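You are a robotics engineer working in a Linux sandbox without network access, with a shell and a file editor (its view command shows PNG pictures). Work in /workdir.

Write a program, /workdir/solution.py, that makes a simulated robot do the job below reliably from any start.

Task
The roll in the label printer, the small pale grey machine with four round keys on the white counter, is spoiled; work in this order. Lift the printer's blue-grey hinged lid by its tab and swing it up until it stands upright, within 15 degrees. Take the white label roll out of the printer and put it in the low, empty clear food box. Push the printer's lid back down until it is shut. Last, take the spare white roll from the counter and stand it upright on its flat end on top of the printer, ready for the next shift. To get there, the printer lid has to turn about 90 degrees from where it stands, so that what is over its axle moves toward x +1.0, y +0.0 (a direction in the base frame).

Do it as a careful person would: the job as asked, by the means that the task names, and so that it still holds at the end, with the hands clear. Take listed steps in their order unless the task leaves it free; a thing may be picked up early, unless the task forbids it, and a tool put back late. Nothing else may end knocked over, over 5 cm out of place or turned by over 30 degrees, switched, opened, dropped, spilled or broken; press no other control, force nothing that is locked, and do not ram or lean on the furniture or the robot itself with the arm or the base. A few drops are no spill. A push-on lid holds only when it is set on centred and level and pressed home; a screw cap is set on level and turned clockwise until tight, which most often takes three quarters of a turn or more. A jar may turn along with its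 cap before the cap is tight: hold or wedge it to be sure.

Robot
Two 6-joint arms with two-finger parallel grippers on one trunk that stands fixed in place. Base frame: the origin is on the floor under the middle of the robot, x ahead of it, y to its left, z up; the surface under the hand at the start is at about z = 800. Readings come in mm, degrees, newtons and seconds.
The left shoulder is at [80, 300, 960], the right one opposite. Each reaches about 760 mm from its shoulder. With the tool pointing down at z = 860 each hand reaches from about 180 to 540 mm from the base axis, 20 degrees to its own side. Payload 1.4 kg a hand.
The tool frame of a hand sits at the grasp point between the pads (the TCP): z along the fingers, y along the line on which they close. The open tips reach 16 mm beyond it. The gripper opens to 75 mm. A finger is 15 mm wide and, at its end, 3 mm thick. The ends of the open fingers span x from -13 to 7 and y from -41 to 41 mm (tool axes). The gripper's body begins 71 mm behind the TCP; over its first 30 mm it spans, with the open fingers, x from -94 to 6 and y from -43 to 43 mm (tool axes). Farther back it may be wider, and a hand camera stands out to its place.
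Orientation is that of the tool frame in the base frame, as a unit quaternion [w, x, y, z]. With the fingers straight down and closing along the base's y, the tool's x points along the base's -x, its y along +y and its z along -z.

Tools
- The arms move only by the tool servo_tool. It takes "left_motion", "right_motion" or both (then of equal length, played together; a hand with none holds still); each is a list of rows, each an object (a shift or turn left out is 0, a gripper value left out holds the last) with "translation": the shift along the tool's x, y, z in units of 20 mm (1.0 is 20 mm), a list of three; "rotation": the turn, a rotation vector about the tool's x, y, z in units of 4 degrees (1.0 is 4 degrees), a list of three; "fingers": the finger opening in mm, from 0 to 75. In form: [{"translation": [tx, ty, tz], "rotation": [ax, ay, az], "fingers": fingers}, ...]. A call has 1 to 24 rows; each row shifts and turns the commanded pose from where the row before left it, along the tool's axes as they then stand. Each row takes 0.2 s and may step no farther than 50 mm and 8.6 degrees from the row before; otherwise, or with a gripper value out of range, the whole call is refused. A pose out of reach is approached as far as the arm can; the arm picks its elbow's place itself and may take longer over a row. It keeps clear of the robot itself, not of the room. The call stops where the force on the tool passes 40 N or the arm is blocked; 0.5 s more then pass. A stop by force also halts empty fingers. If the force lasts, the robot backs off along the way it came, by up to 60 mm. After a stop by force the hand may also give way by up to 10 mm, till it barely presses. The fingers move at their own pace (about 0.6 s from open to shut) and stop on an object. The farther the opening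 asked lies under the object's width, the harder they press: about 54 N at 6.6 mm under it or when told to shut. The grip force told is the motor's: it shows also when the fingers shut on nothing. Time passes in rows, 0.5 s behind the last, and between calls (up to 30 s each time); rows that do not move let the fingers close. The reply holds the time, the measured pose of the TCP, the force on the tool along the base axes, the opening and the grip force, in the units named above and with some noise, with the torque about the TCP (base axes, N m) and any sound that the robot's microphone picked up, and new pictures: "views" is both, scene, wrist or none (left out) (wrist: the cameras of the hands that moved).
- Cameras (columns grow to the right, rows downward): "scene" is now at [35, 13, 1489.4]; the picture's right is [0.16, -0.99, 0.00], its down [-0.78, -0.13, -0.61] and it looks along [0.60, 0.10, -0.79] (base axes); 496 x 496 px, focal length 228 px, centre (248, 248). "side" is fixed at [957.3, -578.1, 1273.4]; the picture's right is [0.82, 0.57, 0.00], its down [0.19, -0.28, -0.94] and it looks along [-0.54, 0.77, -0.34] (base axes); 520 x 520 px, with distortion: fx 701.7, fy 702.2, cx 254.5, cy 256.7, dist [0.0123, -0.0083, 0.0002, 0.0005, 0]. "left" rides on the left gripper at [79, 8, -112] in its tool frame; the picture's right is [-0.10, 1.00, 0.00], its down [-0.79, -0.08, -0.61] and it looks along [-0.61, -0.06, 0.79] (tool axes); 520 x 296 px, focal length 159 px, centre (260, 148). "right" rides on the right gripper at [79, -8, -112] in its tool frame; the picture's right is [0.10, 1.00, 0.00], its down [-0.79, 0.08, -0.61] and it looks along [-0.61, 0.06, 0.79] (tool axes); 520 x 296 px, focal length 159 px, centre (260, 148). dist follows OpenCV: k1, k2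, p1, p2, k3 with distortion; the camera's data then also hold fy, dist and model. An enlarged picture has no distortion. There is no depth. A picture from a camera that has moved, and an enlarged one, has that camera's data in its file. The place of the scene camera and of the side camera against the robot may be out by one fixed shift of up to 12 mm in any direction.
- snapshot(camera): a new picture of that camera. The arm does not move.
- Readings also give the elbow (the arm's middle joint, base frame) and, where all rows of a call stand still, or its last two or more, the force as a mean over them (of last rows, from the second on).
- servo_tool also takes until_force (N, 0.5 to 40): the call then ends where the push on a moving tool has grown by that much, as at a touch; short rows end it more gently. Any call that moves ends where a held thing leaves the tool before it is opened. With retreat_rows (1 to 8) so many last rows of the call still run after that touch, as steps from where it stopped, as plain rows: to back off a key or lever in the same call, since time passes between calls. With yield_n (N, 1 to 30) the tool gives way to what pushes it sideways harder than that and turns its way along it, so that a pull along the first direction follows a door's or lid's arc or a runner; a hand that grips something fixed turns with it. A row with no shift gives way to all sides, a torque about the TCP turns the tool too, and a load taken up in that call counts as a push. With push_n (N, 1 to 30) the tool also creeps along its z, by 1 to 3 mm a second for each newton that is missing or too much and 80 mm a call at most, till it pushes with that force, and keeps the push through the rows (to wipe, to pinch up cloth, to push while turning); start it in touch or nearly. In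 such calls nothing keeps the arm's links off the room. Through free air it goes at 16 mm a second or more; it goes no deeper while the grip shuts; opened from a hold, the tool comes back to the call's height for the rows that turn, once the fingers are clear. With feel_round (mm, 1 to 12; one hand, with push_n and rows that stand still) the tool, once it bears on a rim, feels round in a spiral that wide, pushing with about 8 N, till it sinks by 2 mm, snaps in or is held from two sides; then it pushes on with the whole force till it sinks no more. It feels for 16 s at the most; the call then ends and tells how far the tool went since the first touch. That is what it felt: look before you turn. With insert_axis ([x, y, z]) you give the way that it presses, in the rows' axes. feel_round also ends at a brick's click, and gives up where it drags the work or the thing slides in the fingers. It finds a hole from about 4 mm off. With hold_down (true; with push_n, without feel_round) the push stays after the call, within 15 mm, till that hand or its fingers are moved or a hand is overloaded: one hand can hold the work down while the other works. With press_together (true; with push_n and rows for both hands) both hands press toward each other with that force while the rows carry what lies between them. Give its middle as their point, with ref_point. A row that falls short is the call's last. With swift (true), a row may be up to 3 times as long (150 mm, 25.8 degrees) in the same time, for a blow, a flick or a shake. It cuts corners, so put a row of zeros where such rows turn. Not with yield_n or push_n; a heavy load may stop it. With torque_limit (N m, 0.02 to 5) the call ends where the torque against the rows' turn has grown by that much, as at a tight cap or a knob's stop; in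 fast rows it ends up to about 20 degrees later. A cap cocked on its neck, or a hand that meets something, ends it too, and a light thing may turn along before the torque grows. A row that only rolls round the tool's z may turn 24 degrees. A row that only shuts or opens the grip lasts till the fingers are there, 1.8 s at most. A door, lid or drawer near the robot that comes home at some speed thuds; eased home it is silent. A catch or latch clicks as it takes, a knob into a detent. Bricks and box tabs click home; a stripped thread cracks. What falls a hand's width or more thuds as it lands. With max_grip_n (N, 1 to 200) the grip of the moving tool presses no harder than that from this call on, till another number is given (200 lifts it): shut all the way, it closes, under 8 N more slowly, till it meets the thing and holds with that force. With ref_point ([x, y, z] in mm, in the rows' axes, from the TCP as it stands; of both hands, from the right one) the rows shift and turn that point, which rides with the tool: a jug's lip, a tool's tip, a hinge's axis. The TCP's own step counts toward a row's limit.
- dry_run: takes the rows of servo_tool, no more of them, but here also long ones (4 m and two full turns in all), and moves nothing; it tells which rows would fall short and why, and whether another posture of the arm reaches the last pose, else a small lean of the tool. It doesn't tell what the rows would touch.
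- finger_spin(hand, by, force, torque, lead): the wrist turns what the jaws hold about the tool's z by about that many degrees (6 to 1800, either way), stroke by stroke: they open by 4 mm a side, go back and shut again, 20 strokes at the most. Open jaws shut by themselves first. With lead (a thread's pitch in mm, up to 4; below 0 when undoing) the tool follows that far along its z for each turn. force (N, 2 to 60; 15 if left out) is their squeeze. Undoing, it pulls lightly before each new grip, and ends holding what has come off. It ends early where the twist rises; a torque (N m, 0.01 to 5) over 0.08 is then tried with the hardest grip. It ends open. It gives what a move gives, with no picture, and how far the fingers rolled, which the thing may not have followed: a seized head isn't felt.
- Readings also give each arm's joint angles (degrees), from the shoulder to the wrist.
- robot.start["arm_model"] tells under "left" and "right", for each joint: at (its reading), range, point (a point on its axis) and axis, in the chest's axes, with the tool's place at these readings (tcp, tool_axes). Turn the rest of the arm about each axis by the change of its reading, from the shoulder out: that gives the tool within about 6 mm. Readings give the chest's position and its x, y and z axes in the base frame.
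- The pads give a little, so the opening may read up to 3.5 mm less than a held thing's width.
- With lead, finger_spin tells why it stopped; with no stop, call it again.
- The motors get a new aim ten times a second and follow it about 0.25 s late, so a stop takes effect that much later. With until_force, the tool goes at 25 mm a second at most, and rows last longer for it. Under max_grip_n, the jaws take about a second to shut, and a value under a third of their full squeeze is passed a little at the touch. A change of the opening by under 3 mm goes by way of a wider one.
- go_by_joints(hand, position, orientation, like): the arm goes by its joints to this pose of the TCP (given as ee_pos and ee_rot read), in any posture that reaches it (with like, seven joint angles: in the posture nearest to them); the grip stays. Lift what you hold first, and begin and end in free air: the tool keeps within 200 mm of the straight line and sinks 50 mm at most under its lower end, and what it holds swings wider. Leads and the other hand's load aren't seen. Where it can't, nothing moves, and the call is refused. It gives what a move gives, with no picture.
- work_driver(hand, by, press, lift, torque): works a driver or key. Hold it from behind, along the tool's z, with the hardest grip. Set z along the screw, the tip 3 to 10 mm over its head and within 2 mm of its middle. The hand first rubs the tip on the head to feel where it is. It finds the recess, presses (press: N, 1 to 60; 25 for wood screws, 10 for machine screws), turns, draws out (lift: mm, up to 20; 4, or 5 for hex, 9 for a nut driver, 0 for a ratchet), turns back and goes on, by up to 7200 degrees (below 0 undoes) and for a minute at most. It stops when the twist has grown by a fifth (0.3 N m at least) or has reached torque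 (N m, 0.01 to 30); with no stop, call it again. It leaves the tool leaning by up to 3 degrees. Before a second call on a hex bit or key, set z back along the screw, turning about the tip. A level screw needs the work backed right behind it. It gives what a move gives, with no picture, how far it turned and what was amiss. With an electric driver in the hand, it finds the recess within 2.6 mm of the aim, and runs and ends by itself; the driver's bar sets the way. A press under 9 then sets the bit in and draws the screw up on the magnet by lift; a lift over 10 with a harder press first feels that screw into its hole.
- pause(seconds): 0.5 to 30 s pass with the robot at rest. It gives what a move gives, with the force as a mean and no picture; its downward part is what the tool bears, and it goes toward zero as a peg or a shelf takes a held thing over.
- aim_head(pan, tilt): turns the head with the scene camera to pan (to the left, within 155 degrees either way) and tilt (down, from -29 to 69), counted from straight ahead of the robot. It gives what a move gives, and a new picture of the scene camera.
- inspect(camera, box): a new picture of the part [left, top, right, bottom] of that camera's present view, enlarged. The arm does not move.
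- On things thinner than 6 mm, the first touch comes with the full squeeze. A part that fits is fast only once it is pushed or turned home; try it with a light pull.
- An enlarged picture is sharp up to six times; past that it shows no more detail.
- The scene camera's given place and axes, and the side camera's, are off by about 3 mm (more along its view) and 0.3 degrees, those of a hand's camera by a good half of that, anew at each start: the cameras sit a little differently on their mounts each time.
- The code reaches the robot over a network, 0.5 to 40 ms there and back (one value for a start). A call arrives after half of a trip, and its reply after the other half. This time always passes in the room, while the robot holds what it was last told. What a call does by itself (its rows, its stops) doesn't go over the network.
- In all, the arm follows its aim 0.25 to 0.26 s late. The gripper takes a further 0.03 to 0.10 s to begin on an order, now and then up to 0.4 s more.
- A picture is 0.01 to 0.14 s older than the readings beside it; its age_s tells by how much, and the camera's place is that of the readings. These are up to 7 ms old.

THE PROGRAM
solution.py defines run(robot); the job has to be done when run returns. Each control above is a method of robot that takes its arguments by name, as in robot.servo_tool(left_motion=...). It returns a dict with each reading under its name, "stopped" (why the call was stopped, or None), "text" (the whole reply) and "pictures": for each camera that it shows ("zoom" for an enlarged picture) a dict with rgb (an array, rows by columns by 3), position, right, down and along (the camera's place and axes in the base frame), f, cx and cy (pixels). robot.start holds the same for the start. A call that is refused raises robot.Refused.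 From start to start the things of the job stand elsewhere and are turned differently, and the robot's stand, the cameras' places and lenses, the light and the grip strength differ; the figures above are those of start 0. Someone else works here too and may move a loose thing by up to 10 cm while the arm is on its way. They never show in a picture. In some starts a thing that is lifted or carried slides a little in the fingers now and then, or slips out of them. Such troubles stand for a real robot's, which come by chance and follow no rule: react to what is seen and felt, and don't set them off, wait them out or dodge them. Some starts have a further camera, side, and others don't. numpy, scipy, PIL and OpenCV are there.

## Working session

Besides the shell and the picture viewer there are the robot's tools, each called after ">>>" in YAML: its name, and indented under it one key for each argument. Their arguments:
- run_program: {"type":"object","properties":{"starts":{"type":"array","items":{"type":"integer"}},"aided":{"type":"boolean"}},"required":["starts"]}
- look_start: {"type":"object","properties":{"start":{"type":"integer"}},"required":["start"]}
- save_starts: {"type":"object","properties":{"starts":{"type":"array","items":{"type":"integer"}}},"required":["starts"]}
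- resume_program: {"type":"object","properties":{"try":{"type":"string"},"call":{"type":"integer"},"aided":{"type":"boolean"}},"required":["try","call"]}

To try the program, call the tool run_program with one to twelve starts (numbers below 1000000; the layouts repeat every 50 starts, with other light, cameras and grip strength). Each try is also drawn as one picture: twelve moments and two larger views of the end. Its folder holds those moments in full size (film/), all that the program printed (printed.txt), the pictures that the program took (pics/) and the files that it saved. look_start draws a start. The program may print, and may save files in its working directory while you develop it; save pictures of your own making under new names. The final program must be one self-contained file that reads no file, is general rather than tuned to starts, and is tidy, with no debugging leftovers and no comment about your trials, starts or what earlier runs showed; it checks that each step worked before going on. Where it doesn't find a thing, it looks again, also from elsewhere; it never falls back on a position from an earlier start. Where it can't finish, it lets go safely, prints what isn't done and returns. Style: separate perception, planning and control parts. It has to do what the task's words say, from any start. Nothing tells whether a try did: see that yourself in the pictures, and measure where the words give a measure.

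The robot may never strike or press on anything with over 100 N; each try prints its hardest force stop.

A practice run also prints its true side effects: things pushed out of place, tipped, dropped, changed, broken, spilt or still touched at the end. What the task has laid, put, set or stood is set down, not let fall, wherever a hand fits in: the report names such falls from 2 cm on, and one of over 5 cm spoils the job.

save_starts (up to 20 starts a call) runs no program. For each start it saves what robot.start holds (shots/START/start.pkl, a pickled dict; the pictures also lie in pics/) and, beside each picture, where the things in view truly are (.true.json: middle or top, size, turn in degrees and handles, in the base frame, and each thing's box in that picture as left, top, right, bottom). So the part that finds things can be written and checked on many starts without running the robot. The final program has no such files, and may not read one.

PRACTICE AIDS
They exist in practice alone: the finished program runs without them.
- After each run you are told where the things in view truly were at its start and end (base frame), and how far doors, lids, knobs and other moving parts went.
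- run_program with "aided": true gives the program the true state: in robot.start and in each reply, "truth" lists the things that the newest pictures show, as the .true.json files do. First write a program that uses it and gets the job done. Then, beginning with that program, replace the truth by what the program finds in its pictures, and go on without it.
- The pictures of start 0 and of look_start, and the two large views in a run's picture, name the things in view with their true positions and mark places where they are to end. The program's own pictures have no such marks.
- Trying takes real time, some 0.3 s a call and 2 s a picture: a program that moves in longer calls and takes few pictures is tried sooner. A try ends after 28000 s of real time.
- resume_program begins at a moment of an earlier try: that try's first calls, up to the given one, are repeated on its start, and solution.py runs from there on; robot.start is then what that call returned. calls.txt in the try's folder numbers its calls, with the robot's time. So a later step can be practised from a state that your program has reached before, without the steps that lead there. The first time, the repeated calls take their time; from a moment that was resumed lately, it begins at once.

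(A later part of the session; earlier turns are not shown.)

```bash
cd /workdir; cat src/40_ctl.py; cat dev/trace.py; cat tools/lg.sh b.sh tools/util.py
```

```text
# ======================================================================================
# Control
# ======================================================================================

ROW_SHIFT, ROW_TURN, ROWS_PER_CALL = 20.0, 4.0, 24
FREE_STEP, CARRY_STEP, NEAR_STEP, FINE_STEP = 30.0, 18.0, 8.0, 4.0
HEAD_TILT = 52.0


def spread_out(start, waypoints, step):
    """Poses along straight lines through the waypoints, no farther apart than a step."""
    poses = []
    for end in waypoints:
        distance, angle = start.gap(end)
        count = max(1, math.ceil(max(distance / step, angle / min(7.0, 1.0 + step / 4))))
        poses += [start.toward(end, k / count) for k in range(1, count + 1)]
        start = end
    return poses


class Head:
    """The scene camera."""

    def __init__(self, robot):
        self.robot, self.correction, self.picture, self.pan = robot, WORLD, None, None

    def aim(self, pan):
        if pan != self.pan:
            self.pan, self.picture = pan, self.robot.aim_head(pan=pan, tilt=HEAD_TILT)["pictures"]["scene"]

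    def look(self, points):
        """An enlarged picture of these points."""
        box = View(self.picture, self.correction).box_around(points)
        return View(self.robot.inspect(camera="scene", box=box)["pictures"]["zoom"], self.correction)


class Arm:
    """Moves one arm through world poses and keeps its latest readings."""

    def __init__(self, robot, side):
        self.robot, self.side, self.model = robot, side, ArmModel(side)
        self.reply = robot.start
        self.first_reading = self.reading()
        self.command = self.reading()       # the servo's own aim, in the readings' frame
        self.aim = self.pose()              # where the tool should be, in the world
        self.trim = np.zeros(3)             # lead of the command that makes up for friction
        self.opening = OPEN
        self.hold = None                    # how it holds a roll
        self.way_out = []                   # poses that lead back to free air

    def value(self, name):
        return self.reply[f"{self.side}_{name}"]

    def reading(self):
        w, x, y, z = self.value("ee_rot")
        return Pose(vec(*self.value("ee_pos")), Rotation.from_quat([x, y, z, w]).as_matrix())

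    def pose(self):
        return self.model.to_world(self.reading())

    def width(self):
        return self.value("grip_width")

    def holds(self, width):
        return abs(self.width() - (width - 1)) < 6

    def _send(self, commands, fingers=None, **options):
        """Run commanded poses, one a row. Returns why the arm stopped, if it did."""
        for first in range(0, len(commands), ROWS_PER_CALL):
            rows = []
            for command in commands[first:first + ROWS_PER_CALL]:
                step = self.command.inverse() * command
                rows.append({"translation": (step.p / ROW_SHIFT).tolist(),
                             "rotation": (rotvec_of(step.R) / ROW_TURN).tolist()})
                if fingers is not None:
                    rows[-1]["fingers"] = float(fingers)
                self.command = command
            self.reply = self.robot.servo_tool(**{f"{self.side}_motion": rows}, **options)
            if self.reply["stopped"] or "out of reach" in self.reply["text"]:
                self.command, self.aim, self.trim = self.reading(), self.pose(), np.zeros(3)
                return self.reply["stopped"] or "out of reach"
        return None

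    def follow(self, waypoints, step=FREE_STEP, **options):
        """Move through world poses. Returns why the arm stopped early, if it did."""
        targets = [within_reach(self.side, self.model.to_reading(pose).shifted(self.trim)) for pose in waypoints]
        self.aim = waypoints[-1]
        return self._send(spread_out(self.command, targets, step), **options)

    def move(self, waypoints, step=FREE_STEP, **options):
        """Move through world poses where nothing should be in the way."""
        stopped = self.follow(waypoints, step, **options)
        if stopped:
            raise Trouble(f"the {self.side} arm was stopped: {stopped}")

    def settle(self, tolerance=1.8, tries=2):
        """Lead the command until the soft joints have brought the tool to its aim."""
        for _ in range(tries):
            miss = self.aim.p - self.pose().p
            if np.linalg.norm(miss) < tolerance:
                break
            self.trim = np.clip(self.trim + miss, -10, 10)
            self.move([self.aim, self.aim], FINE_STEP)

    def enter(self, way, touch=False):
        """Follow a way into a tight place, correcting as it goes, but not once it is in touch."""
        for k, pose in enumerate(way[1:], 1):
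            self.way_out = way[:k][::-1]
            self.move([pose], NEAR_STEP)
            if k < len(way) - 1 or not touch:
                self.settle(tries=2 if k == len(way) - 2 else 1)

    def leave(self):
        way, self.way_out, self.trim = self.way_out, [], np.zeros(3)
        if way:
            self.move(way, NEAR_STEP)

    def set_fingers(self, opening, rows=4, **options):
        if opening != self.opening:
            self.opening = opening
            self._send([self.command] * rows, opening, **options)

    def grip(self, force, width):
        """Shut the fingers with a limited force on something of a known width."""
        self.set_fingers(0.0, 7, max_grip_n=force)
        if not self.holds(width):
            raise Trouble(f"the {self.side} hand closed to {self.width():.0f} mm instead of {width:.0f} mm")

    def learn(self, in_tool, in_world, covariance):
        self.model.learn(self.reading(), in_tool, in_world, covariance)
        self.aim = self.model.to_world(self.command.shifted(-self.trim))

    def look(self, points):
        """An enlarged picture of these points by the hand camera, with the hand masked."""
        self._send([self.command] * 2)
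        tool = self.pose()
        box = View(self.robot.start["pictures"][self.side], tool * self.first_reading.inverse()).box_around(points)
        view = View(self.robot.inspect(camera=self.side, box=box)["pictures"]["zoom"], tool * self.reading().inverse())
        for solid in hand_solids(self.width()):
            view.hide(tool.carry(solid))
        return view




# ---------------- development trace ----------------
import pickle, time, functools, traceback
np.set_printoptions(precision=1, suppress=True, linewidth=200)
LOG = open('log.txt', 'w'); DEPTH = [0]; STATE = dict(n=0, t=0.0, truth={}, pic=0, last=None, job=None)
def log(*a): print(f"{STATE['n']:3d} " + ' ' * DEPTH[0], *a, file=LOG, flush=True)
def brief(x):
    if isinstance(x, Arm): return x.side
    if isinstance(x, ArmModel): return x.side
    if isinstance(x, Pose): return f"P{x.p}/{bearing(x.R[:,0]):.1f}" if x.p.ndim == 1 else 'poses'
    if isinstance(x, Plan): return f"plan({x.side} strain {x.strain:.2f} cost {x.cost:.2f} {x.values})"
    if isinstance(x, Fit): return f"fit({brief(x.pose)} {x.support:.2f})"
    if isinstance(x, Match): return f"m({x.pose.p} ax{np.round(x.pose.R[:,2],2).tolist()} h{bearing(x.pose.R[:,0]):.0f} {x.score:.2f})"
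    if isinstance(x, Hold): return f"hold({x.roll.p})"
    if isinstance(x, (list, tuple)) and len(x) and isinstance(x[0], (Match, Plan, float)): return ' '.join(brief(v) for v in x[:3])
    if isinstance(x, float): return f"{x:.2f}"
    if isinstance(x, (str, bool, int, np.bool_)): return str(x)
    return ''
class Spy:
    def __init__(s, robot): s.robot = robot; s.Refused = robot.Refused; s.start = robot.start; s.note(robot.start); STATE['spy'] = s
    def note(s, r):
        STATE['t'] = r.get('time_s', STATE['t']); STATE['last'] = r
        seen = {}
        for t in r.get('truth') or []: seen.setdefault(t['name'], []).append(t)
        for name in ('printer lid', 'label printer', 'sample box', 'label roll', 'rubber stamp'):
            if name in seen:
                d = [(t['centre'], t.get('now', t.get('yaw')), t.get('tilt', '')) for t in seen[name]]
                old = STATE['truth'].get(name, [])
                def same(a, b): return np.abs(np.subtract(a[0], b[0])).max() < 1.5 and abs(a[1] - b[1]) < 1.5 or name == 'label roll' and np.abs(np.subtract(a[0], b[0])).max() < 1.5
                new = [x for x in d if not any(same(x, o) for o in old)]
                if new and (name != 'label roll' or not STATE.get('inner')): log('      TRUE', name, str(new).replace('.0', '')); STATE['truth'][name] = (d + old)[:2] if name == 'label roll' else d
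    def __getattr__(s, name):
        f = getattr(s.robot, name)
        def call(**k):
            r = f(**k); STATE['n'] += 1; s.note(r)
            extra = [l for l in r['text'].split('\n') if 'heard' in l.lower() or 'out of reach' in l]
            if r.get('stopped') or extra: log('      !!', r.get('stopped'), extra)
            return r
        return call
def traced(f, name, after=False, quiet=None):
    @functools.wraps(f)
    def g(*a, **k):
        t = time.process_time(); args = ' '.join(filter(None, (brief(x) for x in a)))
        if not after: log(name, args); DEPTH[0] += 1
        try: r = f(*a, **k)
        except Trouble as e:
            if not getattr(e, 'told', 0): log('TROUBLE in', name, e); e.told = 1
            raise
        finally:
            if not after: DEPTH[0] -= 1
        if after and not (quiet and quiet(r)): log(name, args, '->', brief(r), f'[{time.process_time()-t:.1f}s]' if time.process_time()-t > 3 else '')
        elif not after and brief(r): log('->', brief(r))
        return r
    return g
for _n in list(globals()):
    if _n.startswith('plan_') or _n in ('fit_panel', 'find_box', 'find_rolls', 'lid_angle', 'fit_roll', 'fit_held_roll'):
        globals()[_n] = traced(globals()[_n], _n, True, (lambda r: r.cost < 0.6) if _n in ('plan_transit', 'plan_look') else None)
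for _c in (Workplace, Job):
    for _n, _f in list(vars(_c).items()):
        if callable(_f) and not _n.startswith('_') and _n not in ('other', 'around', 'things', 'obstacles', 'plans', 'travel', 'view_from', 'park', 'achieve', 'search', 'plan_relay', 'calibrate', 'sight_printer', 'nearest_first', 'neighbours', 'views', 'can_rest', 'see_roll', 'see_box', 'way_down', 'displacement', 'look_past_roll'):
            setattr(_c, _n, traced(_f, _n))
def _state(f, name):
    def g(a, *x, **k):
        STATE['inner'] = 1
        try: return f(a, *x, **k)
        finally: STATE['inner'] = 0; STATE['spy'].note(STATE['last']); log('  .', name, a.side[0], 'at', a.pose().p, 'miss', a.pose().p - a.aim.p, 'trim', a.trim, 'F', np.round(a.value('wrist_force')), 'w', a.width())
    return g
for _n in ('enter', 'grip'): setattr(Arm, _n, _state(getattr(Arm, _n), _n))
def _keep(f):
    def g(s, *a, **k):
        v = f(s, *a, **k)
        d = dict(rgb=v.rgb.astype(np.uint8), p=v.camera.p, R=v.camera.R, f=v.focal, c=v.centre, hidden=v.hidden, truth=STATE['last'].get('truth'))
        j = STATE['job']
        if j.printer: d['P'] = tuple(j.printer)
        if j.box: d['box'] = tuple(j.box)
        if isinstance(s, Arm):
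            d['tool'] = tuple(s.pose())
            if s.hold: d['held'] = tuple(s.hold.roll)
        pickle.dump(d, open(f"v{STATE['n']:03d}.pkl", 'wb'))
        return v
    return g
Arm.look = _keep(Arm.look); Head.look = _keep(Head.look)
FR = []
def _send(f):
    def g(a, commands, *x, **k):
        before = a.command; r = f(a, commands, *x, **k)
        FR.append((STATE['n'], a.side, inverse(a.side, stack([before] + list(commands)))[0], inverse(a.side, a.reading())[0], r, bool(a.hold), a.opening, a.value('wrist_force')))
        return r
    return g
Arm._send = _send(Arm._send)
_init = Workplace.__init__
def _i(s, robot): _init(s, robot); STATE['job'] = s
Workplace.__init__ = _i
_run = run
def run(robot):
    t = time.time()
    try: _run(Spy(robot))
    except Exception: log(traceback.format_exc()); raise
    pickle.dump(FR, open('friction.pkl', 'wb'))
    log('END robot time', STATE['t'], 'real', round(time.time() - t), 'cpu', round(time.process_time()))
#!/bin/bash
# lg.sh run start from to
awk -v a=${3:-0} -v b=${4:-9999} '$1+0>=a && $1+0<=b' runs/$1_start$2/log.txt | sed -E 's/ax\[-?0.0, -?0.0, 1.0\] //g; s/ +/ /g; s/\[ /[/g; s/ \]/]/g; s/ hold\([^)]*\)$//; s/(plan_[a-z]+ [a-z]+) P\[[^]]*\]\/[-0-9.]+/\1/; s/fit_panel P\[[^]]*\]\/[-0-9.]+/fit_panel/; s/(enter_cage|swing_cage|take) ([a-z]+)( [a-z]+)? plan.*/\1 \2\3/' | cut -c1-${W:-170}
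#!/bin/bash
cd /workdir; cat src/*.py "$@" > solution.py; python3 -m py_compile solution.py
import sys,json,glob,os,pickle
sys.path.insert(0,'/workdir/tools')
import numpy as np, cv2
from mont import mont
from lay import truth,start
def load(f):
    f=f.replace('.png','').replace('.json','')
    c={k:(np.array(v) if isinstance(v,list) else v) for k,v in json.load(open(f+'.json')).items()}
    c['rgb']=cv2.imread(f+'.png')[...,::-1].copy(); return c
def grid(im,a,b,k,step=10):
    for x in range(int(np.ceil(a[0]/step))*step,int(a[-1]),step):
        u=int((x-a[0])*k); cv2.line(im,(u,0),(u,14),(0,0,255),1); 
        if x%(2*step)==0: cv2.putText(im,str(x),(u-10,26),0,.4,(0,0,255))
    for y in range(int(np.ceil(b[0]/step))*step,int(b[-1]),step):
        v=int((y-b[0])*k); cv2.line(im,(0,v),(14,v),(0,0,255),1)
        if y%(2*step)==0: cv2.putText(im,str(y),(16,v+4),0,.4,(0,0,255))
def src(*names):
    import __main__
    for f in sorted(glob.glob('/workdir/src/*.py')):
        exec(compile(open(f).read(),f,'exec'),__main__.__dict__)
    np.set_printoptions(precision=1,suppress=True,linewidth=200)
def canvas(v,k=2,gamma=.7): return cv2.resize((255*(v.rgb[...,::-1]/255)**gamma).astype(np.uint8),None,fx=k,fy=k,interpolation=cv2.INTER_CUBIC)
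def poly(im,v,pts,col=(0,0,255),k=2,closed=True):
    cv2.polylines(im,[np.round(((v.project(np.array(pts,float))+.5)*k-.5)*16).astype(np.int32)],closed,col,1,cv2.LINE_AA,4)
def wire(im,v,F,lo,hi,col=(0,0,255),k=2):
    c=lambda z:[F.at(np.array(p,float)) for p in ((lo[0],lo[1],z),(hi[0],lo[1],z),(hi[0],hi[1],z),(lo[0],hi[1],z))]
    poly(im,v,c(lo[2]),col,k); poly(im,v,c(hi[2]),col,k)
    for a,b in zip(c(lo[2]),c(hi[2])): poly(im,v,[a,b],col,k)
def ring(im,v,c,ax,r,col=(0,255,0),k=2):
    ax=np.array(ax,float); a=np.cross(ax,[.3,.5,.8]); a/=np.linalg.norm(a); b=np.cross(ax,a); t=np.linspace(0,6.283,48)[:,None]
    poly(im,v,c+r*(np.cos(t)*a+np.sin(t)*b),col,k)
def true_P(s):
    import __main__ as m
    l=truth(s)['printer lid']; h=truth(s)['label printer']['yaw']+90
    return m.standing(*l['pivot'][:2],885,h)*m.Pose(np.array([-166.,0,0]),np.eye(3))

def kept(f):
    import __main__ as m
    d=pickle.load(open(f,'rb'))
    v=m.View(dict(rgb=d['rgb'],position=d['p'],right=d['R'][:,0],down=d['R'][:,1],along=d['R'][:,2],f=d['f'],cx=d['c'][0]+.5,cy=d['c'][1]+.5)); v.hidden=d['hidden']
    for k in d:
        if isinstance(d[k],tuple) and len(d[k])==2 and np.shape(d[k][1])==(3,3): d[k]=m.Pose(*d[k])
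    return v,d
```

```bash
cd /workdir; cat src/50_job.py
```

```text
# ======================================================================================
# The workplace: getting about and looking
# ======================================================================================

MIDDLE = vec(510, 0, COUNTER)
PANEL_FOUND, BOX_FOUND, ROLL_FOUND = 0.6, 0.55, 0.55
PANS = (0.0, 25.0, -25.0)
CALIBRATION_TURNS = ((0, 30, 0), (-30, 15, 35), (25, 45, -35))      # heading, tilt and roll of the tool


def feasible(plan):
    if plan.strain >= 1:
        raise Trouble(f"the {plan.side} arm has no room or reach for its next move")
    return plan


class Workplace:
    """The robot, and what it knows of the things."""

    def __init__(self, robot):
        self.head = Head(robot)
        self.arms = {side: Arm(robot, side) for side in SIDES}
        self.printer = self.box = self.chart = None
        self.lid = 0.0
        self.rolls = {}                     # where the "old" and the "spare" roll lie, unless they are held

    def other(self, arm):
        return next(other for other in self.arms.values() if other is not arm)

    def nearest_first(self, *points):
        return sorted(self.arms.values(), key=lambda arm: max(np.linalg.norm(p - arm_foot(arm.side)) for p in points))

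    def neighbours(self, without=None):
        solids = [roll_solid(roll) for name, roll in self.rolls.items()
                  if name != without and not in_bay(self.printer, roll)]
        return solids + (box_solids(self.box) if self.box else []) + ([Clutter(self.chart, 25)] if self.chart else [])

    def around(self):
        """What is in the way, apart from the printer and the arms."""
        return ROOM + self.neighbours()

    def things(self, without=None, printer=None):
        """What is in the way, apart from the arms."""
        printer = printer or self.printer
        return ROOM + self.neighbours(without) + (printer_solids(printer) + lid_solids(printer, self.lid) if printer else [])

    def obstacles(self, arm):
        return self.things() + arm_solids(self.other(arm).model, self.other(arm).aim)

    # ---- Getting about ----

    def travel(self, arm, goal):
        held = arm.hold.roll if arm.hold else None
        plan = feasible(plan_transit(arm.model, arm.aim, goal, arm.width(), self.obstacles(arm), held))
        arm.trim = np.zeros(3)
        arm.move(plan.legs[1] + [goal], CARRY_STEP if held else FREE_STEP)

    def park(self, arm):
        arm.leave()
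        if arm.aim.gap(parking_pose(arm.side))[0] > 40:
            self.travel(arm, parking_pose(arm.side))

    def view_from(self, arm, target, axes):
        self.travel(arm, feasible(plan_look(arm.model, target, axes, self.obstacles(arm))).legs[0][0])

    # ---- Looking with the head ----

    def find_printer(self):
        """Find the printer and its lid. The panel's known height corrects the scene camera's."""
        for pan, guess in [(0.0, self.printer)] * bool(self.printer) + [(pan, None) for pan in PANS]:
            self.head.aim(pan)
            guess = guess or search_panel(self.head.look(region(MIDDLE, 330)), (330, 720, -300, 300))
            view = self.head.look(guess.carry(block_corners((-75, -115, -20), (190, 115, 110))))
            fit = fit_panel(view, guess, (8, 8, 6, 0.3, 0.3, 4))
            if fit.support > PANEL_FOUND:
                self.lid = lid_angle(view, levelled(fit.pose))[0]
                rise = (PANEL_HEIGHT - fit.pose.p[2]) * Z
                self.head.correction, self.printer = self.head.correction.shifted(rise), levelled(fit.pose).shifted(rise)
                return
        raise Trouble("the printer is not to be seen")

    def views(self, places):
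        """Ever more views of places (centre, reach): by the head, by the turned head, and by the hands."""
        for pan in PANS:
            self.head.aim(pan)
            for centre, reach in places:
                yield self.head.look(region(centre, reach + 35)), centre, reach
        for centre, reach in places:
            arm = self.nearest_first(centre)[0]
            self.view_from(arm, centre + reach / 2 * Z, tool_axes(bearing(centre - arm_foot(arm.side)), 20.0))
            view = arm.look(region(centre, reach + 35))
            self.park(arm)
            yield view, centre, reach

    def find_box(self):
        places = [(MIDDLE + y * Y, 160) for y in (290, 0, -290)]
        for view, centre, reach in self.views([(self.box.p, 110)] + places if self.box else places):
            if self.see_box(view, centre, reach):
                return
        raise Trouble("the food box is not to be seen")

    def see_box(self, view, centre, reach):
        for match in find_box(view, centre, reach)[:1]:
            if match.score > BOX_FOUND:
                self.box = standing(*match.pose.p[:2], COUNTER, bearing(match.pose.R[:, 0]))
                return True
        return False

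    def find_roll(self, name, first, lying=(False, True)):
        """Look for a roll at some likely places, then wherever it can have come to rest."""
        self.rolls.pop(name, None)
        tops = [(self.printer.at(PRINTER_MIDDLE) + 3 * Z, 100), (self.box.p + BOX_FLOOR * Z, 70)]
        for view, centre, reach in self.views(first + tops + [(MIDDLE + y * Y, 160) for y in (0, 290, -290)]):
            if self.see_roll(name, view, centre, reach, lying):
                return
        raise Trouble(f"the {name} roll is not to be seen")

    def see_roll(self, name, view, centre, reach, lying):
        if in_bay(self.printer, Pose(centre, WORLD.R)):
            view.hide(self.printer.carry(FRONT_CORNERS))
            matches = [fit_roll(view, self.printer * CRADLE, (4, 3, 3, 1, 1, 1))]
        else:
            matches = [match for how in lying for match in find_rolls(view, centre, reach, centre[2], how)
                       if self.can_rest(name, match.pose)]
        best = max(matches, key=lambda match: match.score, default=None)
        if best and best.score > ROLL_FOUND:
            self.rolls[name] = best.pose
            return True
        return False

    def can_rest(self, name, roll):
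        """Whether there is something under a roll there, and it isn't the other roll."""
        on_top = roll.p[2] > PANEL_HEIGHT
        apart = all(np.linalg.norm(roll.p - other.p) > 45 for key, other in self.rolls.items() if key != name)
        return apart and on_top == over_printer(self.printer, roll.p)

    def draw_chart(self):
        known = [self.printer.carry(PRINTER_CORNERS), lid_frame(self.printer, self.lid).carry(LID_CORNERS),
                 self.box.carry(BOX_CORNERS)] + [roll.carry(1.1 * ROLL_POINTS) for roll in self.rolls.values()]
        self.head.aim(0.0)
        self.chart = Chart(self.head.look(region(MIDDLE, 450)), known)

    # ---- Looking with a hand ----

    def sight_printer(self, arm, axes):
        """The printer as the arm finds it from a posture with nearly these tool axes."""
        self.view_from(arm, self.printer.p, axes)
        spread = [(14, 14, 10, 3, 3, 3), (7, 7, 6, 2, 2, 2), (5, 5, 4, 1, 1, 1)][min(len(arm.model.sightings), 2)]
        fit = fit_panel(arm.look(self.printer.carry(block_corners((-85, -115, 0), (85, 115, 0)))), self.printer, spread)
        if fit.support < PANEL_FOUND or fit.pose.gap(self.printer)[0] > 3.5 * spread[0]:
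            raise Trouble(f"the {arm.side} hand doesn't see the printer where it was")
        in_tool = arm.pose().inverse() * fit.pose
        arm.learn(in_tool, self.printer, fit.covariance)
        return levelled(arm.pose() * in_tool)

    def calibrate(self, arm):
        arm.model.sightings.clear()
        heading, sign = bearing(self.printer.p - arm_foot(arm.side)), SIDES[arm.side]
        for turned, tilt, roll in CALIBRATION_TURNS:
            self.sight_printer(arm, tool_axes(heading + sign * turned, tilt, sign * roll))
        self.park(arm)

    def look_past_roll(self, arm, points):
        """A view of some points with the held roll masked. Also sees how the roll lies in the fingers."""
        tool = arm.pose()
        view = arm.look(np.concatenate([points, (tool * arm.hold.roll).carry(1.5 * ROLL_POINTS)]))
        match = fit_held_roll(view, arm.pose(), arm.hold.roll)
        if match.score > ROLL_FOUND:
            arm.hold = arm.hold._replace(roll=match.pose)
        view.hide((arm.pose() * arm.hold.roll).carry(1.15 * ROLL_POINTS))
        return view


# ======================================================================================
# The job
# ======================================================================================

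TAB_GRIP, DRAG_GRIP, ROLL_GRIP = 12.0, 45.0, 40.0
STAYS_UP, SHUT = 84.0, 2.5
EASY, HARD = 0.55, 0.85                     # strains of plans


class Job(Workplace):
    def __init__(self, robot):
        super().__init__(robot)
        self.home = None                    # where the printer stood at first

    def plans(self, planner, *more):
        """The arm with the cheaper plan for the printer, and that plan."""
        plan = cheapest(planner(arm.model, self.printer, *more) for arm in self.arms.values())
        return self.arms[plan.side], plan

    def achieve(self, action, done, tries=4):
        """Act and then look, until it is done."""
        for _ in range(tries):
            try:
                action()
            except Trouble as trouble:
                print(f"Trying again: {trouble}.")
            self.stand_back()
            if done():
                return
        raise Trouble("several tries have failed")

    def stand_back(self):
        """Let go safely and park both arms."""
        for arm in sorted(self.arms.values(), key=lambda arm: not arm.way_out):
            if arm.hold and arm.holds(arm.hold.width):
                arm.leave()
                self.put_aside(arm, [arm.side])
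            arm.hold = None
            if arm.opening == 0:
                arm.set_fingers(OPEN)
            self.park(arm)
            arm.set_fingers(OPEN)

    def prepare(self):
        for arm in self.arms.values():
            arm.move([arm.aim.shifted(110 * Z)])
        self.stand_back()
        self.find_printer()
        self.find_box()
        self.find_roll("spare", [(MIDDLE - 230 * Y, 170)], lying=(False,))
        self.draw_chart()

        def calibrate():
            self.home = None
            for arm in self.arms.values():
                self.calibrate(arm)
            self.home = self.printer

        def printer_stayed():
            self.find_printer()
            return self.home is not None and self.home.gap(self.printer)[0] < 3

        self.achieve(calibrate, printer_stayed)

    # ---- The printer's place ----

    def bay_strain(self):
        around = self.around() + printer_solids(self.printer) + lid_solids(self.printer, UPRIGHT)
        return min(plan_pick(arm.model, self.printer * CRADLE, end_grip, around)[0].strain for arm in self.arms.values())

    def draw_printer_near(self):
        """Slide the printer a little where neither arm reaches into its bay."""
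        def draw():
            self.drag_printer(slid(self.printer, *self.plans(plan_slide, self.neighbours())[1].values[:3]))

        def is_near():
            self.find_printer()
            return self.bay_strain() < HARD

        if self.bay_strain() > EASY:
            self.achieve(draw, is_near)

    def put_printer_back(self):
        def is_home():
            self.find_printer()
            return self.displacement() < 25

        if self.displacement() >= 25:
            self.achieve(lambda: self.drag_printer(self.home), is_home, tries=2)

    def displacement(self):
        return np.linalg.norm(self.printer.at(PRINTER_MIDDLE) - self.home.at(PRINTER_MIDDLE))

    def drag_printer(self, goal):
        arm, plan = self.plans(plan_drag, goal, self.around())
        printer = self.sight_printer(arm, plan.legs[1][0].R)
        approach, drag = feasible(plan_drag(arm.model, printer, goal, self.around())).legs
        self.pinch_tab(arm, approach + drag[:1], DRAG_GRIP)
        arm.move(drag[1:], FINE_STEP)
        arm.settle()
        arm.trim = np.zeros(3)
        arm.move([arm.pose()], FINE_STEP)
        self.printer = goal
        self.release_tab(arm)

    # ---- The lid ----

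    def pinch_tab(self, arm, way, force):
        self.travel(arm, way[0])
        arm.enter(way)
        arm.grip(force, 2 * TAB_HALF_WIDTH)
        arm.way_out = []

    def release_tab(self, arm):
        arm.way_out = [arm.aim.shifted(50 * unit(Z - 0.6 * arm.aim.R[:, 2]))]
        arm.set_fingers(OPEN)
        arm.leave()

    def open_lid(self):
        def stands():
            self.find_printer()
            return self.lid >= STAYS_UP

        self.achieve(lambda: self.lift_lid() if self.lid < 45 else self.swing_lid(UPRIGHT + 2), stands)

    def lift_lid(self):
        """Swing the lid up by its tab. Where that arm's reach ends early, the other takes over."""
        arm, plan = self.plans(plan_lift, self.around())
        helper, helper_sees = self.other(arm), None
        if plan.values[3] < UPRIGHT - 3:
            relay = self.plan_relay(helper, self.printer, plan)
            if relay.strain < HARD:
                helper_sees = self.sight_printer(helper, relay.legs[1][0].R)
                self.park(helper)
        plan = feasible(plan_lift(arm.model, self.sight_printer(arm, plan.legs[1][0].R), self.around()))
        relay = helper_sees and feasible(self.plan_relay(helper, helper_sees, plan))
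        approach, swing = plan.legs
        self.pinch_tab(arm, approach + swing[:1], TAB_GRIP)
        arm.trim = np.zeros(3)
        arm.move(swing[1:], NEAR_STEP)
        arm.settle()
        self.lid = plan.values[3] - 2
        if relay:
            self.enter_cage(helper, relay)
        self.release_tab(arm)
        if relay:
            self.park(arm)
            self.swing_cage(helper, relay, UPRIGHT)

    def plan_relay(self, helper, printer, lift):
        lifter = arm_solids(self.other(helper).model, lift.legs[1][-1])
        return plan_cage(helper.model, printer, lift.values[3] - 2, UPRIGHT, self.around(), lifter)

    def enter_cage(self, arm, plan):
        arm.set_fingers(plan.values[0])
        self.travel(arm, plan.legs[0][0])
        arm.settle()
        arm.enter(plan.legs[0])

    def swing_cage(self, arm, plan, goal):
        arm.move(plan.legs[1][1:], NEAR_STEP)
        arm.settle(tries=1)
        arm.way_out, self.lid = plan.legs[2][-2::-1], goal
        arm.leave()

    def swing_lid(self, goal):
        arm, plan = self.plans(plan_cage, self.lid, goal, self.around())
        printer = self.sight_printer(arm, plan.legs[1][0].R)
        plan = feasible(plan_cage(arm.model, printer, self.lid, goal, self.around()))
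        self.enter_cage(arm, plan)
        self.swing_cage(arm, plan, goal)

    def shut_lid(self):
        def shut():
            if self.lid > 15:
                self.swing_lid(5.0)
            self.press_lid()

        def is_shut():
            self.find_printer()
            return self.lid <= SHUT

        self.achieve(shut, is_shut)

    def press_lid(self):
        arm = self.nearest_first(self.printer.at(HINGE))[0]
        way = feasible(plan_press(arm.model, self.printer, self.around())).legs[0]
        self.park(self.other(arm))
        arm.set_fingers(1.0)
        self.travel(arm, way[0])
        arm.enter(way + [way[-1].shifted(-(PRESS_GAP + 10) * Z)], touch=True)
        arm.leave()

    # ---- The rolls ----

    def choose_grip(self, name, spot):
        """The arm and the grip that take a roll to a spot most easily, and the plan."""
        roll, options = self.rolls[name], []
        grips = [end_grip] * (not is_upright(roll) and not spot.upright) + [side_grip] * (not in_bay(self.printer, roll))
        for arm in self.nearest_first(roll.p, spot.frame.p):
            for grip in grips:
                options.append((arm, grip, plan_pick(arm.model, roll, grip, self.things(name), spot)[0]))
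                if options[-1][2].strain < EASY:
                    return options[-1]
        return min(options, key=lambda option: option[2].cost)

    def carry_roll(self, name, spot, put):
        """Take a roll to a spot, or else to a place on the counter from where the next try can."""
        arm, grip, plan = self.choose_grip(name, spot)
        if plan.strain < HARD:
            self.take(arm, name, grip, plan, spot)
            return put(arm)
        self.draw_chart()
        spot = spot_on_counter(self.chart, SIDES, is_upright(self.rolls[name]))
        arm, grip, plan = self.choose_grip(name, spot)
        self.take(arm, name, grip, plan, spot)
        self.put_aside(arm, SIDES)

    def take(self, arm, name, grip, plan, spot):
        if in_bay(self.printer, self.rolls[name]):
            printer = self.sight_printer(arm, plan.legs[0][-1].R)
            plan, hold = plan_pick(arm.model, printer * CRADLE, grip, self.things(name, printer), spot)
            way = feasible(plan).legs[0]
            self.travel(arm, way[0])
        else:
            way, hold = self.close_in(arm, name, grip, spot)
        arm.enter(way)
        arm.grip(ROLL_GRIP, hold.width)
        arm.hold, self.last_place = hold, foot_of(self.rolls.pop(name))
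        arm.leave()
        if not arm.holds(hold.width):
            raise Trouble("the roll has slipped out")

    def close_in(self, arm, name, grip, spot):
        """Bring the hand over a roll and see that it is still there. Returns the way down and the hold."""
        for _ in range(4):
            roll = self.rolls[name]
            plan, hold = plan_pick(arm.model, roll, grip, self.things(name), spot)
            self.travel(arm, feasible(plan).legs[0][0])
            if not self.see_roll(name, arm.look(region(foot_of(roll), 110)), foot_of(roll), 110, [not is_upright(roll)]):
                break
            shift = (self.rolls[name].p - roll.p) * vec(1, 1, 0)
            self.rolls[name] = Pose(roll.p + shift, self.rolls[name].R)
            if np.linalg.norm(shift) < 12 and abs(self.rolls[name].R[:, 2] @ roll.R[:, 2]) > 0.99:
                return [pose.shifted(shift) for pose in plan.legs[0]], hold
        raise Trouble(f"the {name} roll is not where it was")

    def way_down(self, arm, spot):
        return feasible(plan_place(arm.model, spot, arm.hold, self.things())).legs[1]

    def set_down(self, arm, way):
        if not arm.holds(arm.hold.width):
            raise Trouble("the roll has slipped out")
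        arm.enter(way[:-1] + [way[-1].shifted(-2 * Z)], touch=True)
        self.last_place = foot_of(way[-1] * arm.hold.roll)
        arm.set_fingers(arm.hold.width + 14)
        arm.hold = None
        arm.leave()

    def put_aside(self, arm, sides):
        way = self.way_down(arm, spot_on_counter(self.chart, sides, is_upright(arm.aim * arm.hold.roll)))
        self.travel(arm, way[0])
        self.set_down(arm, way)

    def put_in_box(self, arm, upright):
        for _ in range(4):
            box, way = self.box, self.way_down(arm, spot_in_box(self.box, upright))
            self.travel(arm, way[0])
            if not self.see_box(self.look_past_roll(arm, region(box.p, 130)), box.p, 110):
                break
            if np.linalg.norm(self.box.p - box.p) < 12:
                way = self.way_down(arm, spot_in_box(self.box, upright))
                self.travel(arm, way[0])
                return self.set_down(arm, way)
        raise Trouble("the box is not where it was")

    def put_on_lid(self, arm):
        self.travel(arm, self.way_down(arm, spot_on_lid(self.printer))[0])
        view = self.look_past_roll(arm, lid_frame(self.printer, 0.0).carry(1.3 * LID_CORNERS))
        lid_angle(view, self.printer)
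        way = self.way_down(arm, spot_on_lid(self.printer))
        self.travel(arm, way[0])
        self.set_down(arm, way)

    def discard_old_roll(self):
        def carry():
            upright = is_upright(self.rolls["old"])
            self.carry_roll("old", spot_in_box(self.box, upright), lambda arm: self.put_in_box(arm, upright))

        def is_in_box():
            self.find_printer()
            self.find_box()
            self.find_roll("old", [(self.box.p + BOX_FLOOR * Z, 70), (self.printer.at(CRADLE.p), 50)])
            return over_box(self.box, self.rolls["old"].p)

        self.rolls["old"] = self.printer * CRADLE
        self.achieve(carry, is_in_box, tries=6)

    def stand_spare_roll(self):
        def stands_on_lid():
            self.find_printer()
            self.find_roll("spare", [(self.last_place, 60)])
            return is_upright(self.rolls["spare"]) and over_printer(self.printer, self.rolls["spare"].p, BAY_START + 10)

        self.last_place = foot_of(self.rolls["spare"])
        self.achieve(lambda: self.carry_roll("spare", spot_on_lid(self.printer), self.put_on_lid), stands_on_lid, tries=6)


def run(robot):
    job = Job(robot)
    steps = [("finding the things", job.prepare), ("bringing the bay within reach", job.draw_printer_near),
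             ("opening the lid", job.open_lid), ("putting the old roll in the box", job.discard_old_roll),
             ("shutting the lid", job.shut_lid), ("leaving the printer in its place", job.put_printer_back),
             ("standing the spare roll on the printer", job.stand_spare_roll)]
    for k, (_, step) in enumerate(steps):
        try:
            step()
        except (Trouble, robot.Refused) as trouble:
            print(f"Stopped: {trouble}. Not done: {'; '.join(name for name, _ in steps[k:])}.")
            return
    print("Done.")
```

```bash
cd /workdir; tools/lg.sh 014 3 | sed -n '1,200p' | grep -v "fit_panel" | head -120; cat runs/014_start3/printed.txt | tail
```

```text
 0 TRUE printer lid [([546, -5, 889], -0, '')]
 0 TRUE label printer [([482, -6, 842], -89, 0)]
 0 TRUE sample box [([561, 231, 830], 74, 0)]
 0 TRUE label roll [([519, -187, 829], -152, 0)]
 0 TRUE rubber stamp [([600, -190, 839], -90, 0)]
 0 prepare 
 2 stand_back 
 4 find_printer 
 7 lid_angle P[436.4 -4.9 888.6]/1.6 -> 0.50 2.09 
 7 find_box 
 8 find_box 160 -> m([556.1 233.2 799.9] h74 0.92) m([552.4 229.8 804.2] h75 0.85) m([562.2 251.5 797.7] h76 0.58) 
 8 find_roll spare
 9 find_rolls 170 800.00 False -> m([518.6 -185.2 826.2] h0 1.05) m([516.6 -184.4 828.7] h0 1.04) m([486.3 -165.4 830.1] h0 0.25) 
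 9 draw_chart 
 30 stand_back 
 30 find_printer 
 31 lid_angle P[436.4 -4.9 884.9]/1.6 -> 0.50 2.09 
 31 draw_printer_near 
 31 bay_strain 
 31 plan_pick left -> plan(left strain 0.09 cost 0.26 [25.5 3.7 -0.6 -1. 0.5 5.2 0.4]) hold([3.7 0. 25.5]) 
 31 plan_pick right -> plan(right strain 0.07 cost 0.24 [24. 4.7 0.7 1.1 0.7 7. 0.6]) hold([4.7 0. 24.]) 
 31 -> 0.07
 31 open_lid 
 31 lift_lid 
 31 plan_lift left -> plan(left strain 0.19 cost 0.23 [38.2 49.7 57. 83.7]) 
 31 plan_lift right -> plan(right strain 0.13 cost 0.19 [38.4 60. 55.3 84.3]) 
 31 plan_cage left 82.34 90.00 -> plan(left strain 0.00 cost 0.22 [35.7 94.2 83.9 71. -0.3 -86.1 79.9 0.8 -64.9 64.7 -7.7]) 
 38 plan_lift right -> plan(right strain 0.17 cost 0.20 [39.8 51.7 55.7 84.6]) 
 38 plan_cage left 82.61 90.00 -> plan(left strain 0.03 cost 0.22 [38.9 94.6 92.1 72.6 2.8 -77.1 82. 6.2 -66.5 57.1 18.4]) 
 38 pinch_tab right 12.00
 46 . enter r at [495.8 -3.4 910.1] miss [1.2 0. 0.4] trim [2.2 0.1 -4.9] F [-2. -2. 2.] w 75.1
 47 . grip r at [496.6 -4.9 908.5] miss [2. -1.5 -1.2] trim [2.2 0.1 -4.9] F [2. 2. 2.] w 50.0
 48 TRUE printer lid [([593, -4, 946], 77.9, '')]
 49 TRUE printer lid [([598, -3, 946], 82.2, '')]
 50 enter_cage left
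 58 . enter l at [590.2 70.5 976.4] miss [-0.4 -0.2 -2.7] trim [1. -2. -5.1] F [-6. 1. 1.] w 38.9
 58 release_tab right
 62 swing_cage left
 63 TRUE printer lid [([607, -3, 947], 90.8, '')]
 65 stand_back 
 67 find_printer 
 68 TRUE label roll [([549, -5, 839], 1, 90)]
 68 lid_angle P[436.4 -4.9 885.]/1.6 -> 91.50 1.99 
 68 discard_old_roll 
 68 carry_roll old
 68 choose_grip old
 68 plan_pick left -> plan(left strain 0.02 cost 0.39 [25.9 1.9 -1.6 -2.6 0.3 6.8 0.7 -10.1 -2.3 -3.6 0.4 11.2 0.6]) hold([1.9 0. 25.9]) [3.2s]
 68 take left old
 72 plan_pick left -> plan(left strain 0.10 cost 0.33 [25.6 3.1 -1.7 -1.9 0.6 4.4 0.7 1.4 -1.2 1.6 0.5 12.2 0.4]) hold([3.1 0. 25.6]) [4.3s]
 79 . enter l at [535.6 -1.8 866.9] miss [1. -0.9 5.1] trim [0.6 2.9 -10.] F [0. -1. 4.] w 75.1
 80 . grip l at [536.5 -1. 866.1] miss [1.9 -0.1 4.3] trim [0.6 2.9 -10.] F [0. -0. 4.] w 58.1
 81 TRUE label roll [([526, 0, 892], 148, 92)]
 81 put_in_box left False
 81 plan_place left hold([3.1 0. 25.6]) -> plan(left strain 0.00 cost 0.00 [-1.5 0. 7.4 0.3 7. 0.]) 
 82 TRUE label roll [([552, 227, 924], 147, 90)]
 84 fit_roll P[3.1 0. 25.6]/90.0 -> m([3.5 1.6 26.3] ax[0.03, 1.0, -0.04] h85 0.47) 
 84 fit_held_roll P[538.5 234.3 951.7]/169.2 P[3.1 0. 25.6]/90.0 -> m([3.5 1.6 26.3] ax[0.03, 1.0, -0.04] h85 0.47) 
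 84 find_box 110 -> m([582. 223.4 800.9] h75 0.41) m([549.6 310.4 798.2] h90 0.36) m([639.3 313.3 798.4] h90 0.35) 
 84 TROUBLE in put_in_box the box is not where it was
 84 stand_back 
 84 put_aside left
 84 plan_place left hold([3.1 0. 25.6]) -> plan(left strain 0.00 cost 0.00 [0. 0.1 20.5 0.6 0.4 0.]) 
 85 TRUE label roll [([441, 397, 888], 109, 91)]
 85 set_down left
 90 TRUE label roll [([445, 401, 828], 108, 91)]
 90 . enter l at [437.9 400.6 855.8] miss [0.9 1. 5.1] trim [-0.2 2.2 -2.6] F [2. 0. 4.] w 58.1
 91 TRUE label roll [([446, 398, 827], 110, 90)]
 94 find_printer 
 95 lid_angle P[436.4 -4.9 885.]/1.6 -> 91.50 2.00 
 95 find_box 
 96 find_box 110 -> m([555.9 233.2 800.1] h74 0.96) m([554.8 230.5 802.6] h76 0.82) m([560.3 249. 799.] h75 0.63) 
 96 find_roll old
 97 find_rolls 70 804.00 False -> m([560.5 286.5 834.3] h0 0.23) m([562.2 184.7 831.9] h0 0.22) m([565.2 202.7 832.2] h0 0.22) 
 97 find_rolls 70 804.00 True -> m([528.3 190.3 831.9] ax[0.22, 0.97, -0.0] h-24 0.33) m([593.5 188.9 830.8] ax[0.03, 1.0, 0.0] h166 0.32) m([568.2 190.2 831.2] ax[-0.95,
 98 fit_roll P[546.9 -1.8 839.]/1.6 -> m([537. 1.2 834.2] ax[-0.03, 1.0, 0.0] h2 0.09) 
 99 find_rolls 100 888.00 False -> m([378.4 49.4 917.4] h0 0.27) m([512.4 98. 918.4] h0 0.23) m([504.4 -99.6 918.3] h0 0.22) 
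 99 find_rolls 100 888.00 True -> m([528.8 -0. 914.8] ax[-0.03, 1.0, 0.0] h35 0.41) m([503.4 -60.8 915.] ax[0.2, 0.98, -0.0] h172 0.29) m([449.9 -105.9 914.5] ax[1.0, -0.
100 find_rolls 70 804.00 False -> m([561. 287.1 834.2] h0 0.24) m([562.2 184.9 832.] h-0 0.23) m([533. 189.4 832.1] h0 0.22) 
100 find_rolls 70 804.00 True -> m([528.4 189.6 831.1] ax[0.2, 0.98, -0.0] h-43 0.32) m([594.1 189.3 831.] ax[0.04, 1.0, 0.0] h138 0.31) m([595.5 197. 830.6] ax[0.07, 1.0
101 fit_roll P[546.9 -1.8 839.]/1.6 -> m([541.3 1.3 837.5] ax[-0.02, 1.0, -0.0] h1 0.43) 
102 find_rolls 160 800.00 False -> m([439.1 388. 829.8] h0 0.29) m([408. 378.2 827.5] h0 0.26) m([535.2 189.1 828.5] h0 0.23) 
102 find_rolls 160 800.00 True -> m([441.3 400.7 826.5] ax[0.94, 0.35, -0.0] h122 0.83) m([676.6 205.4 828.5] ax[-0.07, 1.0, -0.0] h-82 0.42) m([596.8 190.7 827.1] ax[-0.
102 carry_roll old
102 choose_grip old
102 plan_pick left -> plan(left strain 0.00 cost 0.01 [6.8 -0.3 -0. -0.3 0.2 -0.2 0. -1. 0.2 -0.1 0.8 8.4 0.2]) hold([-0.3 0. 6.8]) 
102 take left old
102 close_in left old
102 plan_pick left -> plan(left strain 0.00 cost 0.01 [6.8 -0.3 -0. -0.3 0.2 -0.2 0. -1. 0.2 -0.1 0.8 8.4 0.2]) hold([-0.3 0. 6.8]) 
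105 find_rolls 110 799.55 True -> m([438. 403.2 826.4] ax[0.94, 0.34, -0.0] h155 0.91) m([442.9 405.4 826.4] ax[0.9, 0.44, 0.0] h-26 0.42) m([354.5 447.3 826.3] ax[-0.0, 
110 . enter l at [439.1 404.9 833.] miss [1.4 0.7 -0.2] trim [-1. -0.5 -6.4] F [0. -0. 2.] w 75.1
111 TRUE label roll [([448, 400, 827], 110, 90)]
111 . grip l at [439.2 404.8 832.5] miss [1.5 0.7 -0.7] trim [-1. -0.5 -6.4] F [2. -0. 3.] w 58.1
112 TRUE label roll [([442, 398, 896], 112, 88)]
112 put_in_box left False
112 plan_place left hold([-0.3 0. 6.8]) -> plan(left strain 0.00 cost 0.00 [0.1 -0.3 1.6 0.1 7.8 0.]) 
113 TRUE label roll [([556, 232, 940], 173, 89)]
115 fit_roll P[-0.3 0. 6.8]/90.0 -> m([-0.4 1.6 8.4] ax[0.02, 1.0, 0.01] h-155 0.55) 
115 fit_held_roll P[547.6 236.4 942.7]/165.5 P[-0.3 0. 6.8]/90.0 -> m([-0.4 1.6 8.4] ax[0.02, 1.0, 0.01] h-155 0.55) 
115 find_box 110 -> m([544. 237.5 801.1] h89 0.47) m([584.2 228.2 798.7] h75 0.46) m([638.1 289.3 798.4] h89 0.41) 
115 TROUBLE in put_in_box the box is not where it was
115 stand_back 
115 put_aside left
115 plan_place left hold([-0.3 0. 6.8]) -> plan(left strain 0.00 cost 0.00 [-0. -0. -58.6 -0.5 -0.1 0.]) 
116 TRUE label roll [([439, 389, 884], -86, 89)]
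116 set_down left
121 TRUE label roll [([446, 395, 828], -17, 89)]
121 . enter l at [433.8 398.3 832.8] miss [2. 0.9 3.1] trim [2.4 3. -0.3] F [-0. -0. 3.] w 58.1
125 find_printer 
126 lid_angle P[436.4 -4.9 885.]/1.6 -> 91.50 1.99 
126 find_box 
127 find_box 110 -> m([555.9 233.2 800.] h74 0.95) m([554.9 230.9 801.6] h75 0.87) m([560.8 248. 798.1] h75 0.61) 
127 find_roll old
128 find_rolls 70 804.00 False -> m([558.6 183.4 831.8] h-0 0.24) m([565.7 202.2 831.3] h-0 0.23) m([533.1 188.1 831.9] h0 0.21) 
128 find_rolls 70 804.00 True -> m([524.2 191.8 830.8] ax[0.25, 0.97, -0.0] h-146 0.32) m([594.1 188.4 830.9] ax[0.03, 1.0, 0.0] h175 0.32) m([569.2 190.8 831.] ax[-0.94,
129 fit_roll P[546.9 -1.8 839.]/1.6 -> m([534.5 1. 831.] ax[-0.02, 1.0, -0.01] h1 0.16) 
130 find_rolls 100 888.00 False -> m([378.6 49.4 917.3] h-0 0.27) m([512.6 98.1 918.7] h0 0.24) m([504. -99.4 918.6] h0 0.22) 
130 find_rolls 100 888.00 True -> m([498.9 -1.2 911.2] ax[-0.04, 1.0, 0.0] h163 0.46) m([528.6 0.1 915.1] ax[-0.04, 1.0, 0.0] h129 0.42) m([503.3 -60.9 915.] ax[0.19, 0.9
131 find_rolls 70 804.00 False -> m([565.8 185.2 833.5] h0 0.24) m([565.3 202.8 832.] h0 0.21) m([532. 190.6 832.5] h-0 0.20) 
131 find_rolls 70 804.00 True -> m([594.7 197.8 830.6] ax[0.1, 0.99, 0.0] h126 0.31) m([526.5 202.5 830.6] ax[0.23, 0.97, 0.0] h81 0.30) m([594.8 187.3 830.8] ax[-0.01, 1
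132 fit_roll P[546.9 -1.8 839.]/1.6 -> m([541.8 1.4 837.2] ax[-0.03, 1.0, -0.0] h2 0.43) 
Trying again: the box is not where it was.
Trying again: the box is not where it was.
Done.
```

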